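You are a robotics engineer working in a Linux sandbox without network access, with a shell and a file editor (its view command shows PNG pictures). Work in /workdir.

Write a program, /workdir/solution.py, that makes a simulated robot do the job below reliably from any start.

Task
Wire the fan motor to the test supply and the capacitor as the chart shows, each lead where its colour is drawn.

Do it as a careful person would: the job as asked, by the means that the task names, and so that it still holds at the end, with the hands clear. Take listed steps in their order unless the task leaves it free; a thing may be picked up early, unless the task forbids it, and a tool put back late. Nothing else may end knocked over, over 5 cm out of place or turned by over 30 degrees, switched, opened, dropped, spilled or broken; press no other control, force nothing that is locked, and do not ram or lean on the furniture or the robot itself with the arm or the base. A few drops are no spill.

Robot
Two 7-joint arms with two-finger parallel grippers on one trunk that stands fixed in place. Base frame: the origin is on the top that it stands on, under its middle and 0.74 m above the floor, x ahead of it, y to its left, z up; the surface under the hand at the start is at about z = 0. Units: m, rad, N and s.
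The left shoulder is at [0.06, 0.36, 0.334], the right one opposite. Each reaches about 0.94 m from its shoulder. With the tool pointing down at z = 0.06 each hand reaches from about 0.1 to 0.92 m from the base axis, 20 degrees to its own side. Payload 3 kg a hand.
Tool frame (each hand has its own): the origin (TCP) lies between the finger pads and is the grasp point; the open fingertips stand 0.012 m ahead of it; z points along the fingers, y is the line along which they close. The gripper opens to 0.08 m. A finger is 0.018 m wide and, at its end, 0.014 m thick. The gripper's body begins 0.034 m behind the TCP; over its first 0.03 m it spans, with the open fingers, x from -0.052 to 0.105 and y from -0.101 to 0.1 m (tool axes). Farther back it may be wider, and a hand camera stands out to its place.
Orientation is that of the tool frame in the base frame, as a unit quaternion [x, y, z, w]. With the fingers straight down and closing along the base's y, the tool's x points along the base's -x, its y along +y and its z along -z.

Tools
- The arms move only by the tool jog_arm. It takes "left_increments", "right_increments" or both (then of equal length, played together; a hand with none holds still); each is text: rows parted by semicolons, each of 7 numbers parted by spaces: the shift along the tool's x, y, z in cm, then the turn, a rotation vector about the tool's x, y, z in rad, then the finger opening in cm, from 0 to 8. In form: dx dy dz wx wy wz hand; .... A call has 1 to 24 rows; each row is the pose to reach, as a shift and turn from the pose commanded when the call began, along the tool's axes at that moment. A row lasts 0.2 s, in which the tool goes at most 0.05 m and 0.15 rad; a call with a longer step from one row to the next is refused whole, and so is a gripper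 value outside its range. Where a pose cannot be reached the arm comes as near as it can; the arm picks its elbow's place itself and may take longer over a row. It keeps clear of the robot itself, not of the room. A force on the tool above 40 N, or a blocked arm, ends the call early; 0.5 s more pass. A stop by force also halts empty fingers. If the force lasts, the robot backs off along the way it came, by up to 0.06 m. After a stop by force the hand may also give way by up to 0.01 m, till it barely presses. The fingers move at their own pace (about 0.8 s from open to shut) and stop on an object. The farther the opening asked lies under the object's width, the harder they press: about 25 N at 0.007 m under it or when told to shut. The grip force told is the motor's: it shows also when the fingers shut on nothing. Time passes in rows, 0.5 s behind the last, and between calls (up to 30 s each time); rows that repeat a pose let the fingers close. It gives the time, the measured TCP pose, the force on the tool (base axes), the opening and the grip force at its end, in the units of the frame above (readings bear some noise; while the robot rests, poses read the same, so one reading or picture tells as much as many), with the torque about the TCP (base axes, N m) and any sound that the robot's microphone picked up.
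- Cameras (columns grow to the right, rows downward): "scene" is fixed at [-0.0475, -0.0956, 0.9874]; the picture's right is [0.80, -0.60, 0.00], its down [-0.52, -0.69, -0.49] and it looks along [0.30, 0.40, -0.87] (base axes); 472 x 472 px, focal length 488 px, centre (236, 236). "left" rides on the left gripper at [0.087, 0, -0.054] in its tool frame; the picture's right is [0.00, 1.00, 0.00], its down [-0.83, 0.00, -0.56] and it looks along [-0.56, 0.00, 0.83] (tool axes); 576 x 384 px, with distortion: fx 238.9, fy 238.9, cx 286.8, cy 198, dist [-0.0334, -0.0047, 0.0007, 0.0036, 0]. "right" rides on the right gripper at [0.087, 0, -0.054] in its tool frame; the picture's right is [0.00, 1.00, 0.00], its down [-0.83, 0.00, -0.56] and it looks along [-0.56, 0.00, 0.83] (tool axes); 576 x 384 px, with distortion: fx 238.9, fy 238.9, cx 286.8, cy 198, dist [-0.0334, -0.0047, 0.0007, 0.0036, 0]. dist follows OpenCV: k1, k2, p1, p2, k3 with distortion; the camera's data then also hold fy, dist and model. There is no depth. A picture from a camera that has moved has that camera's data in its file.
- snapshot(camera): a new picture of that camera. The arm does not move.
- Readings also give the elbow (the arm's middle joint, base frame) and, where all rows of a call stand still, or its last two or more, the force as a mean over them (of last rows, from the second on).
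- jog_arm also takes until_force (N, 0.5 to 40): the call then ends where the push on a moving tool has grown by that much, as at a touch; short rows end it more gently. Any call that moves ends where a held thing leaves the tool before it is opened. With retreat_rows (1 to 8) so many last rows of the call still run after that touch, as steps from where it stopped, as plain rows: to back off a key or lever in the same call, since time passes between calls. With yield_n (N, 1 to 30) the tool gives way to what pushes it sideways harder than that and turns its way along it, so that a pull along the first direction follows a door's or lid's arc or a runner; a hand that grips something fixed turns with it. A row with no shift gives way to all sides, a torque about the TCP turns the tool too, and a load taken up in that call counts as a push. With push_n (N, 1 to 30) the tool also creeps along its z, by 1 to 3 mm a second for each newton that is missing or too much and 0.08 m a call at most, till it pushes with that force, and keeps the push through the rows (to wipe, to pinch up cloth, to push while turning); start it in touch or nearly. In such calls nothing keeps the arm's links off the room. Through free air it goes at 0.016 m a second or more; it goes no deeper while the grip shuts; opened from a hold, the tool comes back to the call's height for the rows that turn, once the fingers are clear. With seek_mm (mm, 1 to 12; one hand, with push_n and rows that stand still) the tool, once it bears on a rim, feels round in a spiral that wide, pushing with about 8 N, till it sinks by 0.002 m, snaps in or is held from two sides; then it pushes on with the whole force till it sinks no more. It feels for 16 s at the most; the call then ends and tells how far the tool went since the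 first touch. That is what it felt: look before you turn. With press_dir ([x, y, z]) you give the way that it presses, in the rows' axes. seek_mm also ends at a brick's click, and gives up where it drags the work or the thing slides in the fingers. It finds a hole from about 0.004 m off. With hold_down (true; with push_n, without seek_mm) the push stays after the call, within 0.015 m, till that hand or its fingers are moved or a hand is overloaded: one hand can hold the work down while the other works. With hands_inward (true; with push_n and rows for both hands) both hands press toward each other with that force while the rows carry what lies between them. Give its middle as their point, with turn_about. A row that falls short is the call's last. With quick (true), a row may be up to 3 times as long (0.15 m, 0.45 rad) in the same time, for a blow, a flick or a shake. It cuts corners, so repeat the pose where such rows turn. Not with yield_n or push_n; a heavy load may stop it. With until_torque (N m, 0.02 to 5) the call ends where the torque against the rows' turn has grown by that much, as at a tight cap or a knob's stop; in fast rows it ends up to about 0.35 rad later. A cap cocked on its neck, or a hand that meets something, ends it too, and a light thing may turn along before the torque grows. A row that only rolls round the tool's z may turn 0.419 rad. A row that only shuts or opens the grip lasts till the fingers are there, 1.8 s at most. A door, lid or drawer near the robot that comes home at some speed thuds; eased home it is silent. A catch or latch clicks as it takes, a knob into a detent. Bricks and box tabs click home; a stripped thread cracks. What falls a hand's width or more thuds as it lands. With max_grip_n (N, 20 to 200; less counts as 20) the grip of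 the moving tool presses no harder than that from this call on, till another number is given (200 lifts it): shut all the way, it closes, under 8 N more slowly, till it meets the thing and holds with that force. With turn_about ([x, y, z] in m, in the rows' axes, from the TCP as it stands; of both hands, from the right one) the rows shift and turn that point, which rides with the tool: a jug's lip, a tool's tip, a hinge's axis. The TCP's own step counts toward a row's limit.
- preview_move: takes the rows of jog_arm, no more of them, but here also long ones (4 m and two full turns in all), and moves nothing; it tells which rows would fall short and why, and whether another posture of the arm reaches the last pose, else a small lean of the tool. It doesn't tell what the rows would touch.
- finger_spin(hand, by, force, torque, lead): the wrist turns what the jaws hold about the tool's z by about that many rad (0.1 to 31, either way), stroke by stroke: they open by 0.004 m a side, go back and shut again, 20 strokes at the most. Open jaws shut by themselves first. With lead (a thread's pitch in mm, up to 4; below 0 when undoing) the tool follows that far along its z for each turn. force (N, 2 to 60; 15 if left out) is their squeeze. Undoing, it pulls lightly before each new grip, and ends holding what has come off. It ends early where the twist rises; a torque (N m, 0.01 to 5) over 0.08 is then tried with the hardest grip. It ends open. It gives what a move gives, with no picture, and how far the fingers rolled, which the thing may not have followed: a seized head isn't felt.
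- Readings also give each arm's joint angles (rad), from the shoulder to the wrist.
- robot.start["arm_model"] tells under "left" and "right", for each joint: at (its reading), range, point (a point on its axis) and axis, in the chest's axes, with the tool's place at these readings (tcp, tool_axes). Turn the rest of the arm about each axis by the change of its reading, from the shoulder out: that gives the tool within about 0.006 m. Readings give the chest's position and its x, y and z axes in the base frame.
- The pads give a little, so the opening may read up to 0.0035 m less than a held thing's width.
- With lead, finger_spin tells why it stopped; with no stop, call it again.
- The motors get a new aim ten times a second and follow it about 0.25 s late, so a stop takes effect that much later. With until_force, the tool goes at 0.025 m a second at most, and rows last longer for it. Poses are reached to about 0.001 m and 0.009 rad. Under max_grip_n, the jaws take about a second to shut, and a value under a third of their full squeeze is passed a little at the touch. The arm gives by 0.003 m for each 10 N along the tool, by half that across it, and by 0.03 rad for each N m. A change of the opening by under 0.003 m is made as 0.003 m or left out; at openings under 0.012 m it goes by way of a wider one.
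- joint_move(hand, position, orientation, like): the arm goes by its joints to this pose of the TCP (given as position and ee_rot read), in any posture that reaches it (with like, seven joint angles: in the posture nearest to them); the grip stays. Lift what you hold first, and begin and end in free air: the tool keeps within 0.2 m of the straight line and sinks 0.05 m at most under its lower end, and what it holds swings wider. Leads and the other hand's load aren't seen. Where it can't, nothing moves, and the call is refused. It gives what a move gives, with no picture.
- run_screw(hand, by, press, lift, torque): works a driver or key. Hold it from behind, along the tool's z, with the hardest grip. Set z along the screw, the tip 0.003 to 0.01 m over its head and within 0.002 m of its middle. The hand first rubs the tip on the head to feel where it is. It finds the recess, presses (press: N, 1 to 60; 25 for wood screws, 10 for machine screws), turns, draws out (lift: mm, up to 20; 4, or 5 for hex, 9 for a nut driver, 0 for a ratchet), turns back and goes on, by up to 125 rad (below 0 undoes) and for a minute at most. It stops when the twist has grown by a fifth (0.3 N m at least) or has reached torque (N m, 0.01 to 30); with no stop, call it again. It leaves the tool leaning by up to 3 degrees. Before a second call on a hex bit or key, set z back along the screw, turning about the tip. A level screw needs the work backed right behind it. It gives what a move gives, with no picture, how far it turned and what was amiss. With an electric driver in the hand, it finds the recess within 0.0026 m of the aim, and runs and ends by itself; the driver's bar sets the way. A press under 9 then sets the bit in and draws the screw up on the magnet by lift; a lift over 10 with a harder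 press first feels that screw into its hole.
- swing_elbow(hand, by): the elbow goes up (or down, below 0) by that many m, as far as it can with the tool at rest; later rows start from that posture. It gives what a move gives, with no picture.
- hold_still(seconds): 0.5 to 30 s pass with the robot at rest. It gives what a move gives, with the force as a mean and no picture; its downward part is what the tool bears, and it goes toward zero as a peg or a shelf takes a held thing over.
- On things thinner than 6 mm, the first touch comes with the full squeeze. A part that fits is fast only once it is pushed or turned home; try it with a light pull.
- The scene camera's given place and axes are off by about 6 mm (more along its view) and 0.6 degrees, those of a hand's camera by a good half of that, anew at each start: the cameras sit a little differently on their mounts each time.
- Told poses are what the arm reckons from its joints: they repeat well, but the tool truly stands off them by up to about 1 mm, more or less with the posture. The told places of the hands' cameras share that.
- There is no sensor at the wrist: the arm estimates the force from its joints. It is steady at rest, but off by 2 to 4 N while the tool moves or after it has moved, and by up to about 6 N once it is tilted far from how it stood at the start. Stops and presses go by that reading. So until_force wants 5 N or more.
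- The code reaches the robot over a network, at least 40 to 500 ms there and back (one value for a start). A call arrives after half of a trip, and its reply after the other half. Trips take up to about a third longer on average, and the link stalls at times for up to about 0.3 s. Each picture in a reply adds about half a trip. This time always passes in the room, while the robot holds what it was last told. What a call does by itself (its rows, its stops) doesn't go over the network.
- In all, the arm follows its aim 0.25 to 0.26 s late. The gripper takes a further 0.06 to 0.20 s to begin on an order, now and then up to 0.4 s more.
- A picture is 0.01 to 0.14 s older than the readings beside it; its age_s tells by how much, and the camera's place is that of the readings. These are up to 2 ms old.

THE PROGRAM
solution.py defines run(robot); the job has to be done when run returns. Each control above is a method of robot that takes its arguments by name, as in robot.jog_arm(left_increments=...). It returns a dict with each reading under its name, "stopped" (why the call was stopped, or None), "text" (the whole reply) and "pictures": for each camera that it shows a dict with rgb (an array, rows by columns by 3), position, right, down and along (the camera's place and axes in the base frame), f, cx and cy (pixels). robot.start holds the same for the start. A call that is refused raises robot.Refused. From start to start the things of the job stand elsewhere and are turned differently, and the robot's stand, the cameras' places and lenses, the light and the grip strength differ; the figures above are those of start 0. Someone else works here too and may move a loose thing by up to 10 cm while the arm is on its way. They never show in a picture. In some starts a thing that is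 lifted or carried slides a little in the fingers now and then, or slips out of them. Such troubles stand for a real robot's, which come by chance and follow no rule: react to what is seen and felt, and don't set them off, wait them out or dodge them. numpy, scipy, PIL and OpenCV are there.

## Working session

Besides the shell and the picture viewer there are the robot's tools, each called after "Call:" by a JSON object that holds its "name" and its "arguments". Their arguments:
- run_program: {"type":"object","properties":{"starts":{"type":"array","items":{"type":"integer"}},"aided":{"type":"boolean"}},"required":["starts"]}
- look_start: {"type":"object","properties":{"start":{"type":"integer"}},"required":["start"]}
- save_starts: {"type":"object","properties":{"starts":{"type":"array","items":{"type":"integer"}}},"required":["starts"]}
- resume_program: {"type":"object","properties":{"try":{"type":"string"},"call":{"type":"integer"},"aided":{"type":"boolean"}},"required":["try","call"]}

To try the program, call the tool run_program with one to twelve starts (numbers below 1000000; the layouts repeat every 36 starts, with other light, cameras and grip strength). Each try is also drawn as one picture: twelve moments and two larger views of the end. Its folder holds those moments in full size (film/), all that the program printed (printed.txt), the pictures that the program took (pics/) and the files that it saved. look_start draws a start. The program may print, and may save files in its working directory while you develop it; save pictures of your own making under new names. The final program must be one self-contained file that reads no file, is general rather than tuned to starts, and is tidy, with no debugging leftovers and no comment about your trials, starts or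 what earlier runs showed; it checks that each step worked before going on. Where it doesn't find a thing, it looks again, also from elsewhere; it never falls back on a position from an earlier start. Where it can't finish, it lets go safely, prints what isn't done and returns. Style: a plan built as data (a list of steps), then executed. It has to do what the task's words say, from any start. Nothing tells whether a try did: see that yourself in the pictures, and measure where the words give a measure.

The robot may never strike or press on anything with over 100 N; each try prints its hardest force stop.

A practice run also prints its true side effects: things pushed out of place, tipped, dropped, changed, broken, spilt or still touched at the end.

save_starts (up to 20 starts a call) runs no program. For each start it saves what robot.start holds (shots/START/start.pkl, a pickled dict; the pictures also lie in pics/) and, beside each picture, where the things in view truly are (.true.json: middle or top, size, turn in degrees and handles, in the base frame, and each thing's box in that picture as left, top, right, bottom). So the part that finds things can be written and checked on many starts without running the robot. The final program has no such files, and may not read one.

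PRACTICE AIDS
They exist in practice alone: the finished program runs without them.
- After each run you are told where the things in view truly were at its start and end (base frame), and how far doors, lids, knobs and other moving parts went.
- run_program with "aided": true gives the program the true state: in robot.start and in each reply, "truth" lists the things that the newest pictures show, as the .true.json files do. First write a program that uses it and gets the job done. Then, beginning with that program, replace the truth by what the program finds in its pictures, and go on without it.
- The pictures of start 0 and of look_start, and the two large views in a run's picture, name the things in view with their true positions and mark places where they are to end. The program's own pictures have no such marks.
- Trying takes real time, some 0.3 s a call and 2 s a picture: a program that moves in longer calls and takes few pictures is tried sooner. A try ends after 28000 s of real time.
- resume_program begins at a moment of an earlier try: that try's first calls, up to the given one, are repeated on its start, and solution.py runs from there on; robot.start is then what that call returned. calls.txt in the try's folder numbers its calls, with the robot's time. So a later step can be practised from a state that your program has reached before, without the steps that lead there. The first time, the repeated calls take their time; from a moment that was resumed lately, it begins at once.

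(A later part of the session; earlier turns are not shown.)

View /workdir/my/z.png

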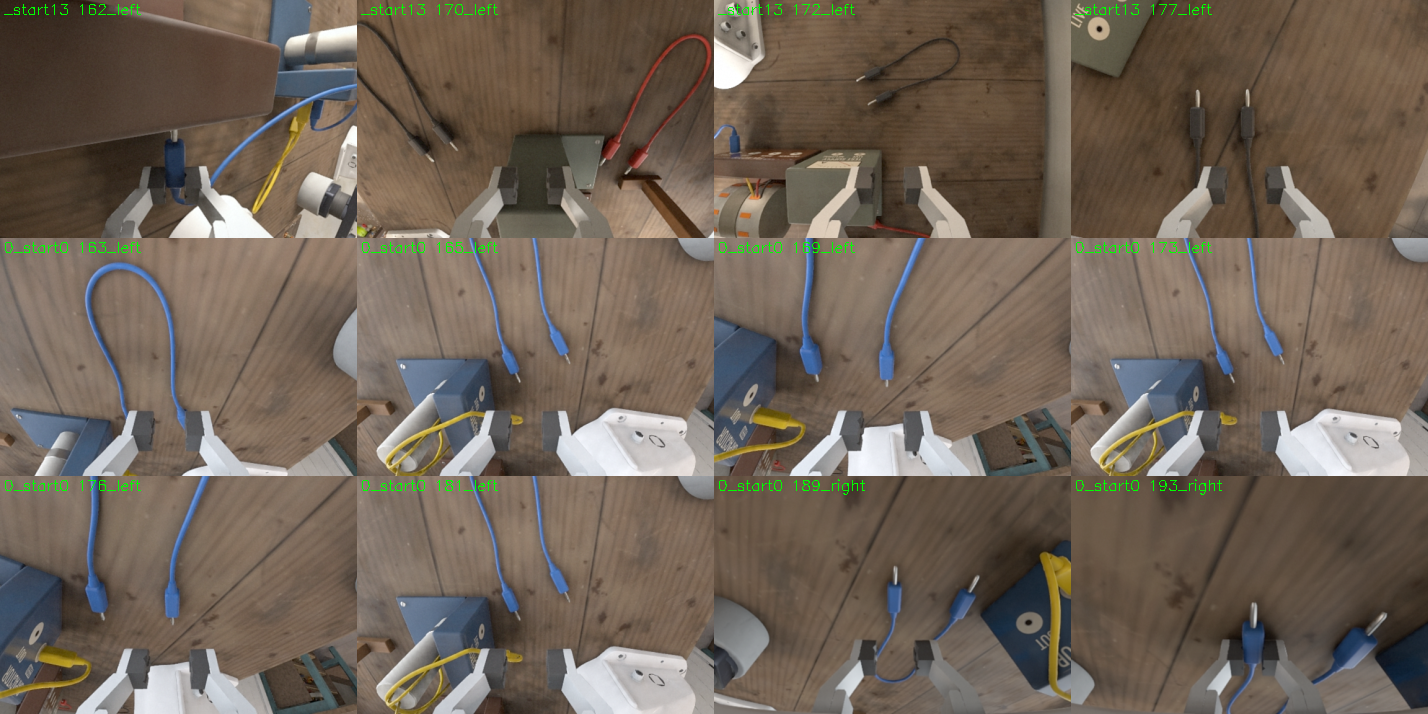

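```bash
cd /workdir && wc -l src/*.py my/*.py && cat src/core.py src/motion.py
```

```text
   219 src/bench.py
   231 src/core.py
   143 src/leads.py
   224 src/motion.py
   113 src/panels.py
   194 src/plan.py
   153 src/task.py
   106 src/vision.py
    14 my/chk.py
    20 my/debug.py
    58 my/dev.py
    61 my/exp.py
    17 my/exp2.py
    16 my/exp3.py
    10 my/fake.py
    31 my/feas.py
    26 my/feas2.py
    74 my/kin.py
    11 my/m.py
    25 my/meas.py
     6 my/mm.py
    14 my/mont.py
    16 my/off.py
     1 my/sol_dev.py
    38 my/survey.py
     9 my/t.py
    13 my/t1.py
    16 my/t2.py
     9 my/t3.py
    14 my/t4.py
    17 my/t5.py
    18 my/t6.py
    11 my/t7.py
     7 my/t8.py
    17 my/top.py
    12 my/tr.py
     6 my/zoom.py
     9 my/zz.py
  1979 total
from collections import namedtuple
from contextlib import contextmanager

import cv2
import numpy as np
from scipy import ndimage
from scipy.optimize import least_squares
from scipy.spatial.transform import Rotation

PI = np.pi
EX, EY, EZ = np.eye(3)
DOWN = np.diag([-1.0, 1.0, -1.0])
HANDS = ("left", "right")


class Trouble(Exception):
    """A step did not work out."""


# ---------------------------------------------------------------- geometry

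def turn(axis, angle):
    """Rotation matrices about base axis 0, 1 or 2."""
    angle = np.asarray(angle, float)
    i, j = (axis + 1) % 3, (axis + 2) % 3
    out = np.zeros(angle.shape + (3, 3))
    out[..., axis, axis] = 1
    out[..., i, i] = out[..., j, j] = np.cos(angle)
    out[..., j, i] = np.sin(angle)
    out[..., i, j] = -np.sin(angle)
    return out


def unit(v):
    return v / np.linalg.norm(v, axis=-1, keepdims=True)


def norm(v):
    return np.linalg.norm(v, axis=-1)


def heading(angle):
    return np.array([np.cos(angle), np.sin(angle), 0.0])


def wrap(angle):
    return (angle + PI) % (2 * PI) - PI


def tool_axes(yaw, pitch=0.0, roll=0.0):
    """The tool's axes with the camera looking along yaw; pitch leans the fingers that way."""
    return turn(2, yaw) @ turn(0, roll) @ turn(1, -pitch) @ DOWN


def angle_between(a, b):
    return np.arccos(np.clip((np.einsum("...ij,...ij", a, b) - 1) / 2, -1, 1))


def grid(*spans):
    return np.stack(np.meshgrid(*spans, indexing="ij"), -1).reshape(-1, len(spans))


def between(first, second, share):
    """The pose that lies a share of the way from one (position, axes) to another."""
    spin = Rotation.from_matrix(first[1].T @ second[1]).as_rotvec()
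    return first[0] + (second[0] - first[0]) * share, first[1] @ Rotation.from_rotvec(spin * share).as_matrix()


def shifted(pose, shift):
    return pose[0] + shift, pose[1]


def withdrawn(pose, distance):
    return shifted(pose, -distance * pose[1][:, 2])


class Box:
    """An obstacle given by two corners in its own frame; with round_about, the cylinder about that axis within them."""

    def __init__(self, low, high, origin=(0, 0, 0), axes=np.eye(3), round_about=None):
        low, high = np.array(low, float), np.array(high, float)
        self.axes, self.round_about = axes, round_about
        self.middle = np.asarray(origin) + axes @ (low + high) / 2
        self.half = (high - low) / 2

    def distance(self, points):
        local = np.abs((points - self.middle) @ self.axes)
        d = local - self.half
        if self.round_about is not None:
            k = self.round_about
            d = np.stack([d[..., k], np.hypot(local[..., k - 1], local[..., k - 2]) - self.half[k - 1]], -1)
        out = np.maximum(d, 0)
        return np.sqrt(np.einsum("...i,...i", out, out)) + np.minimum(d.max(-1), 0)

    def hides(self, eye, points):
        rays = (points - eye) @ self.axes + 1e-9
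        hits = (np.array([-self.half, self.half])[:, None] - (eye - self.middle) @ self.axes) / rays
        return np.maximum(hits.min(0).max(1), 0) < np.minimum(hits.max(0).min(1), 1)


# ---------------------------------------------------------------- the arms

# Link lengths (a, d, alpha) of the right arm; the left one is its mirror image.
LINKS = [(0, 0, 0), (0, 0, -PI / 2), (0, 0.316, PI / 2), (0.0825, 0, PI / 2),
         (-0.0825, 0.384, -PI / 2), (0, 0, PI / 2), (0.088, 0, PI / 2)]
SIGNS = np.array([1, 1, 1, -1, 1, -1, 1.0])
OFFSETS = np.array([0, 0, 0, 0, 0, PI, PI / 4])
WRIST_TO_TCP = 0.207
FLANGE = turn(2, 3 * PI / 4)

# Balls (link, x, y, z, radius) that fill the arm; link 0 is the foot, link 8 the tool, its fingers last.
BALLS = np.array(
    [(0, 0, 0, z, 0.083) for z in (-0.304, -0.269, -0.234, -0.209)]
    + [(0, -0.09, 0.035, -0.3, 0.065), (0, -0.09, -0.035, -0.3, 0.065), (0, -0.06, 0, -0.264, 0.065),
       (1, 0, 0, -0.17, 0.06), (1, 0, 0, -0.12, 0.06), (1, 0, -0.04, -0.06, 0.055),
       (1, 0, -0.03, 0, 0.06), (1, 0, -0.075, 0, 0.056),
       (2, 0, 0, 0.03, 0.06), (2, 0, 0, 0.075, 0.056), (2, 0, -0.06, 0.04, 0.055),
       (2, 0, -0.12, 0, 0.06), (2, 0, -0.17, 0, 0.06),
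       (3, 0, 0, -0.1, 0.06), (3, 0, 0, -0.06, 0.055), (3, 0.04, 0.03, -0.03, 0.05),
       (3, 0.08, 0.06, 0, 0.055), (3, 0.08, 0.02, 0, 0.055),
       (4, 0, 0, 0.02, 0.055), (4, 0, 0, 0.06, 0.055), (4, -0.04, 0.04, 0.03, 0.05),
       (4, -0.08, 0.06, 0, 0.055), (4, -0.08, 0.095, 0, 0.06),
       (5, 0, 0, -0.22, 0.06), (5, 0, 0.05, -0.18, 0.045), (5, 0, 0.08, -0.14, 0.033),
       (5, 0, 0.085, -0.11, 0.033), (5, 0, 0.09, -0.08, 0.033), (5, 0, 0.095, -0.05, 0.033),
       (5, 0, 0.03, 0, 0.05), (5, 0, 0.082, 0, 0.05),
       (6, 0, 0, 0, 0.048), (6, 0.04, 0, 0, 0.045), (6, 0.088, 0.048, 0, 0.045),
       (6, 0.088, 0.02, 0, 0.047), (6, 0.088, -0.015, 0, 0.047),
       (7, 0, 0, 0.07, 0.047), (7, 0.035, 0.035, 0.08, 0.028), (7, 0.05, 0.05, 0.083, 0.022)]
    + [(8, 0, y, -0.056, 0.021) for y in (-0.078, -0.05, 0.05, 0.078)]
    + [(8, x, y, -0.04, 0.005) for x in (-0.014, 0.014) for y in (-0.05, -0.025, 0, 0.025, 0.05)]
    + [(8, x, y, -0.04, 0.005) for x in (-0.006, 0.006) for y in (-0.092, 0.092)]
    + [(8, 0, y, -0.082, 0.026) for y in (-0.075, -0.04, 0.04, 0.075)]
    + [(8, 0, 0, -0.078, 0.031), (8, 0.055, 0, -0.076, 0.01), (8, 0.092, 0, -0.062, 0.013)]
    + [(8, x, y, z, 0.004) for x, z in ((0.095, -0.053), (0.083, -0.061)) for y in (-0.009, 0.009)]
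    + [(8, x, y, z, 0.003) for x, z in ((-0.033, -0.047), (-0.049, -0.047), (-0.049, -0.072)) for y in (-0.015, 0.015)]
    + [(8, 0, s * y, z, r) for y, z, r in ((0.007, 0.003, 0.009), (0.012, -0.012, 0.01), (0.014, -0.026, 0.011))
       for s in (-1, 1)])
BALL_LINK = BALLS[:, 0].astype(int)
RADII = BALLS[:, 4]
FINGER = np.arange(len(BALLS)) >= len(BALLS) - 6
TOOL = BALL_LINK == 8
INNER, OUTER = (BALL_LINK <= 5) & ~((BALL_LINK == 5) & (BALLS[:, 3] > -0.06)), BALL_LINK >= 5
# For the balls of one arm that can meet, the distance at which they touch.
TOUCH = np.array([[ra + rb if a <= 2 or b - a >= 3 else -1 for b, rb in zip(BALL_LINK[OUTER], RADII[OUTER])]
                  for a, ra in zip(BALL_LINK[INNER], RADII[INNER])])


def ball_places(opening):
    local = BALLS[:, 1:4].copy()
    local[FINGER, 1] += np.sign(local[FINGER, 1]) * opening / 2
    return local


def gaps(a, b):
    """Distances between two sets of points, for many postures at once."""
    square = (a * a).sum(-1)[..., None] + (b * b).sum(-1)[..., None, :] - 2 * a @ np.swapaxes(b, -1, -2)
    return np.sqrt(np.maximum(square, 0))


class Arm:
    """Kinematics of one arm."""

    def __init__(self, hand, start):
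        model = start["arm_model"][hand]
        self.mirror = np.array([1, -1 if hand == "left" else 1, 1.0])
        self.shoulder = np.array(start["chest position"]) + model["point"][1]
        self.range = np.array(model["range"])

    def frames(self, q):
        q = np.atleast_2d(q) * SIGNS + OFFSETS
        axes, points = [np.broadcast_to(np.eye(3), (len(q), 3, 3))], [np.zeros((len(q), 3))]
        for i, (a, d, alpha) in enumerate(LINKS):
            r = axes[-1] @ turn(0, alpha)
            points.append(points[-1] + r[:, :, 0] * a + r[:, :, 2] * d)
            axes.append(r @ turn(2, q[:, i]))
        points.append(points[-1] + axes[-1][:, :, 2] * WRIST_TO_TCP)
        axes.append(axes[-1] @ FLANGE * self.mirror)
        return self.shoulder + np.stack(points, 1) * self.mirror, np.stack(axes, 1) * self.mirror[:, None]

    def pose(self, q):
        points, axes = self.frames(q)
        return (points[0, -1], axes[0, -1]) if np.ndim(q) == 1 else (points[:, -1], axes[:, -1])

    def balls(self, q, opening):
        points, axes = self.frames(q)
        return points[:, BALL_LINK] + (axes[:, BALL_LINK] @ ball_places(opening)[:, :, None])[..., 0]

    def slack(self, q):
        """How far the joints are from their stops."""
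        return np.minimum(q - self.range[:, 0], self.range[:, 1] - q).min(-1)

    def postures(self, position, axes, count=90):
        """The joint angles that reach a pose, sampled along the last joint."""
        axes = self.mirror[:, None] * axes * self.mirror
        t7 = np.linspace(self.range[6, 0] + 0.05, self.range[6, 1] - 0.05, count) + OFFSETS[6]
        r6 = axes @ FLANGE.T @ turn(2, -t7) @ turn(0, -PI / 2)
        home = axes[:, 2] * WRIST_TO_TCP + LINKS[6][0] * r6[:, :, 0] - (position - self.shoulder) * self.mirror
        upper, lower, crank = LINKS[2][1], LINKS[4][1], LINKS[3][0]
        l1, l2 = np.hypot(upper, crank), np.hypot(lower, crank)
        u = np.einsum("nji,nj->ni", r6, home)
        with np.errstate(invalid="ignore"):
            t4 = (np.arccos((l1 ** 2 + l2 ** 2 - norm(home) ** 2) / (2 * l1 * l2))
                  + np.arctan2(upper, crank) + np.arctan2(lower, crank) - 2 * PI)
            side = np.sign(crank - crank * np.cos(t4) - upper * np.sin(t4))
            rise = np.arcsin((crank * np.sin(t4) - upper * np.cos(t4) - lower) / np.hypot(u[:, 0], u[:, 1]))
        found = []
        for t6 in (rise, PI - rise):
            t6 = (t6 - np.arctan2(u[:, 1], u[:, 0]) + 1.2) % (2 * PI) - 1.2
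            r56 = turn(0, PI / 2) @ turn(2, t6)
            v = np.einsum("nij,nj->ni", r56, u)
            t5 = np.arctan2(-v[:, 1] * side, v[:, 0] * side)
            r3 = r6 @ np.swapaxes(turn(0, PI / 2) @ turn(2, t4) @ turn(0, -PI / 2) @ turn(2, t5) @ r56, 1, 2)
            for s in (1, -1):
                found.append(np.stack([np.arctan2(s * r3[:, 1, 2], s * r3[:, 0, 2]),
                                       s * np.arccos(np.clip(r3[:, 2, 2], -1, 1)),
                                       np.arctan2(s * r3[:, 2, 1], -s * r3[:, 2, 0]), t4, t5, t6, t7], 1))
        q = (np.vstack(found) - OFFSETS) * SIGNS
        return q[self.slack(q) > 0]

    def follow(self, q, position, axes):
        """Moves postures by the shortest way to a pose near by; tells which of them get there."""
        for step in range(5):
            points, frames = self.frames(q)
            miss = np.c_[position - points[:, -1],
                         0.2 * Rotation.from_matrix(axes @ np.swapaxes(frames[:, -1], 1, 2)).as_rotvec()]
            hinges = frames[:, 1:8, :, 2] * SIGNS[:, None] * self.mirror[1]
            jacobian = np.concatenate([np.cross(hinges, points[:, -1:] - points[:, 1:8]), 0.2 * hinges], -1)
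            if step < 4:
                square = np.swapaxes(jacobian, 1, 2) @ jacobian + 1e-5 * np.eye(6)
                q = q + np.clip((jacobian @ np.linalg.solve(square, miss[..., None]))[..., 0], -0.2, 0.2)
        return q, norm(miss) < 0.001


# ---------------------------------------------------------------- moving

POLE = Box((-0.022, -0.022, 0), (0.022, 0.022, 1.0), round_about=2)
POLE_BASE = [Box((-0.057, -0.057, 0), (0.057, 0.057, 0.085), round_about=2), Box((-0.13, -0.034, 0.075), (0.086, 0.034, 0.115))]
KEEP_OFF = 0.021  # the gap that the controller keeps between parts of the robot
PARKED = {"left": np.array([-0.8, -0.45, 0, 1.9, 0, 1.5, 0]), "right": np.array([0.0, -0.45, 0, 1.9, 0, 1.5, 0])}
BARRED = 100.0


def other(hand):
    return HANDS[hand == "left"]


class Body:
    """The robot: its readings, its room to move, and its motions. One arm works while the other is parked."""

    def __init__(self, robot):
        self.robot = robot
        self.state = robot.start
        self.arms = {hand: Arm(hand, robot.start) for hand in HANDS}
        self.opening = {hand: self.width(hand) for hand in HANDS}
        self.resting = {hand: self.arms[hand].balls(self.joints(hand), 0.08)[0] for hand in HANDS}
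        self.furniture, self.clutter = [], []
        self.random = np.random.default_rng(1)

    def joints(self, hand):
        return np.array(self.state[hand + "_joint angles"])

    def pose(self, hand):
        return np.array(self.state[hand + "_position"]), Rotation.from_quat(self.state[hand + "_ee_rot"]).as_matrix()

    def width(self, hand):
        return self.state[hand + "_gripper_width"]

    def room(self, points, radii, floor=0.0):
        """The gap between sets of balls and the room."""
        heights = points[..., 2] - floor
        return (np.min([heights] + [box.distance(points) for box in POLE_BASE + self.furniture + self.clutter], 0) - radii).min(-1)

    def tool_clearance(self, poses, opening):
        """For each pose of a hand: the gap to the robot's feet and pole beyond what must be kept, and to the room."""
        points = np.array([position + ball_places(opening)[TOOL] @ axes.T for position, axes in poses])
        feet = np.vstack([balls[BALL_LINK == 0] for balls in self.resting.values()])
        own = np.minimum((gaps(points, feet) - np.tile(RADII[BALL_LINK == 0], 2)).min(2), POLE.distance(points))
        return (own - RADII[TOOL]).min(1) - KEEP_OFF, self.room(points, RADII[TOOL], -0.02 * FINGER[TOOL])

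    def clearance(self, hand, q, opening, part=BALL_LINK > 1):
        """The same for postures of an arm, or of a part of it."""
        balls = self.arms[hand].balls(q, opening)
        own = (gaps(balls[:, INNER], balls[:, OUTER]) - TOUCH)[:, BALL_LINK[INNER] > 0].min((1, 2))
        moving, radii = balls[:, part], RADII[part]
        still = np.vstack([self.resting[other(hand)][~TOOL | (RADII > 0.011)], balls[0, BALL_LINK == 0]])
        sizes = np.r_[RADII[~TOOL | (RADII > 0.011)], RADII[BALL_LINK == 0]]
        outer = BALL_LINK[part] > 3
        own = np.min([own, ((gaps(moving[:, outer], still) - sizes).min(2) - radii[outer]).min(1),
                      (POLE.distance(moving) - radii).min(1)], 0)
        return own - KEEP_OFF, self.room(moving, radii)

    def strain(self, hand, q):
        """A cost for how near the arm's links come to stops and obstacles."""
        own, room = self.clearance(hand, q, 0.02, (BALL_LINK > 1) & ~TOOL)
        slack = self.arms[hand].slack(q)
        cost = 2 * np.exp(-own.clip(0) / 0.012) + 2 * np.exp(-room.clip(0) / 0.015) + 3 * np.exp(-slack.clip(0) / 0.1)
        return cost + BARRED * ((own < 0) | (room < 0.005) | (slack < 0.04))

    def postures(self, hand, pose, count=14):
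        """Some easy and unlike postures for a pose."""
        q = self.arms[hand].postures(*pose, 64)
        if not len(q):
            return q
        cost, chosen = self.strain(hand, q), []
        for i in np.argsort(cost):
            if cost[i] < BARRED and len(chosen) < count and all(norm(q[i] - q[j]) > 0.45 for j in chosen):
                chosen.append(i)
        return q[chosen]

    def track(self, hand, q, poses):
        """Where postures end up as the tool passes through the poses, and their worst strain on the way."""
        trail, lost = [q], np.zeros(len(q), bool)
        for pose in poses:
            q, there = self.arms[hand].follow(q, *pose)
            lost |= ~there | (np.abs(q - trail[-1]).max(1) > 0.5)
            trail.append(q)
        return q, self.strain(hand, np.vstack(trail)).reshape(len(trail), -1).max(0) + BARRED * lost

    def find_path(self, hand, begin, goal, opening, leeway=None, tries=700):
        """Joint-space waypoints between two postures, or None; leeway tells how far the tool's poses are within bounds."""
        arm, ends = self.arms[hand], np.array([begin, goal])
        wanted = np.array([0.006, 0.02, 0.01])[:3 if leeway else 2, None]

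        def margins(q):
            return np.array([*self.clearance(hand, q, opening)] + ([leeway(*arm.pose(q))] if leeway else []))

        def free(q):
            away = np.abs(q[:, None] - ends).max(2) * 0.04 - 0.003
            return (margins(q) > np.minimum((at_ends[:, None] + away).min(2), wanted)).all(0)

        def passable(a, b):
            q = np.linspace(a, b, int(np.abs(b - a).max() / 0.04) + 2)
            points = arm.pose(q)[0]
            line = np.linspace(points[0], points[-1], len(q))
            return norm(points - line).max() < 0.12 and points[:, 2].min() > line[:, 2].min() - 0.04 and free(q).all()

        def grow(tree, target):
            """Extends a tree toward a posture, as far as the way is free."""
            nodes, parents = tree
            i = int(np.argmin(norm(np.array(nodes) - target)))
            step = (target - nodes[i]) * min(1, 0.4 / (norm(target - nodes[i]) + 1e-9))
            q = nodes[i] + np.linspace(0, 1, 8)[1:, None] * step
            count = np.cumprod(free(q)).sum()
            if count > 1:
                nodes.append(q[count - 1])
                parents.append(i)
            return count

        def branch(nodes, parents):
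            chain = [len(nodes) - 1]
            while chain[-1]:
                chain.append(parents[chain[-1]])
            return [nodes[i] for i in chain]

        at_ends = margins(ends)
        if passable(begin, goal):
            return [goal]
        trees = [([begin], [0]), ([goal], [0])]
        for n in range(tries):
            first, second = trees[::1 if n % 2 else -1]
            if n % 4 < 2:
                target = begin + (goal - begin) * self.random.random() + self.random.normal(size=7) * (0.25 + n / tries)
            else:
                target = first[0][int(len(first[0]) * self.random.random() ** 0.5)] + self.random.normal(size=7) * 0.25
            if grow(first, np.clip(target, arm.range[:, 0] + 0.06, arm.range[:, 1] - 0.06)) > 1:
                while grow(second, first[0][-1]) == 7:
                    if norm(second[0][-1] - first[0][-1]) < 1e-6:
                        return self.shorten(branch(*trees[0])[::-1] + branch(*trees[1])[1:], passable)[1:]
        return None

    def shorten(self, path, passable):
        for _ in range(100):
            if len(path) < 3:
                break
            i = self.random.integers(1, len(path) - 1)
            if passable(path[i - 1], path[i + 1]):
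                del path[i]
                continue
            moved = path[i] + ((path[i - 1] + path[i + 1]) / 2 - path[i]) * self.random.random(7)
            if passable(path[i - 1], moved) and passable(moved, path[i + 1]):
                path[i] = moved
        return path

    def swing(self, hand, q):
        """Goes by the joints to a posture; tells whether the robot took the order."""
        position, axes = self.arms[hand].pose(q)
        try:
            self.state = self.robot.joint_move(hand=hand, position=position.tolist(), like=q.tolist(),
                                               orientation=Rotation.from_matrix(axes).as_quat().tolist())
        except self.robot.Refused as why:
            print("DBG refused", hand, q.round(2).tolist(), self.joints(hand).round(2).tolist(), np.round(self.clearance(hand, q, 0.013), 3).ravel().tolist(), why)
            return False
        if np.abs(self.joints(hand) - q).max() > 0.35: print("DBG swing off", hand, (self.joints(hand) - q).round(2))
        if self.state["stopped"]:
            raise Trouble(f"the {hand} arm was stopped: {self.state['stopped']}")
        return True

    def travel(self, hand, goal, leeway=None):
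        """Goes round the obstacles to a posture."""
        for attempt in range(4):
            begin = self.joints(hand)
            path = self.find_path(hand, begin, goal, self.width(hand), leeway, 2500 if leeway else 200)
            if path is None and not leeway:
                legs = [self.find_path(hand, *ends, self.width(hand)) for ends in ((begin, PARKED[hand]), (PARKED[hand], goal))]
                path = None if None in legs else legs[0] + legs[1]
            if path is None:
                break
            if attempt:
                path = [q for a, b in zip([begin] + path, path) for q in np.linspace(a, b, int(norm(b - a) / 0.5) + 2)[1:]]
            if all(self.swing(hand, q) for q in path):
                return
        raise Trouble(f"the {hand} arm found no way")

    def park(self, hand):
        if norm(self.pose(hand)[0] - self.arms[hand].pose(PARKED[hand])[0]) > 0.02:
            self.travel(hand, PARKED[hand])
        self.resting[hand] = self.arms[hand].balls(self.joints(hand), 0.08)[0]

    @contextmanager
    def alone(self, hand):
        """For planning: takes the other arm as parked."""
        idle = other(hand)
        kept, self.resting[idle] = self.resting[idle], self.arms[idle].balls(PARKED[idle], 0.08)[0]
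        yield
        self.resting[idle] = kept

    def go(self, hand, goal):
        """Takes an empty hand to a posture, with the other one out of the way."""
        self.park(other(hand))
        self.travel(hand, goal)

    def effort(self, hand, q):
        return norm((q - self.joints(hand)) * [1, 1, 1, 1, 0.7, 0.7, 0.5])

    def rows(self, hand, poses):
        here, axes = self.pose(hand)
        rows = [np.r_[(p - here) @ axes * 100, Rotation.from_matrix(axes.T @ r).as_rotvec(), self.opening[hand] * 100]
                for p, r in poses]
        return {hand + "_increments": "; ".join(" ".join(f"{value:.4f}" for value in row) for row in rows)}

    def jog(self, hand, poses, **options):
        """Plays poses, given in the base frame, as the rows of one call."""
        self.state = self.robot.jog_arm(**self.rows(hand, poses), **options)
        return self.state

    def glide(self, hand, pose, step=0.015, **options):
        """Moves the tool along a straight line; tells whether it got there."""
        now = self.pose(hand)
        count = min(int(max(norm(pose[0] - now[0]), angle_between(pose[1], now[1]) / 5) / step) + 1, 24)
        self.jog(hand, [between(now, pose, (i + 1) / count) for i in range(count)], **options)
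        return norm(self.pose(hand)[0] - pose[0]) < 0.0025 and angle_between(self.pose(hand)[1], pose[1]) < 0.04

    def grip(self, hand, opening):
        self.opening[hand] = opening
        self.jog(hand, [self.pose(hand)])
```

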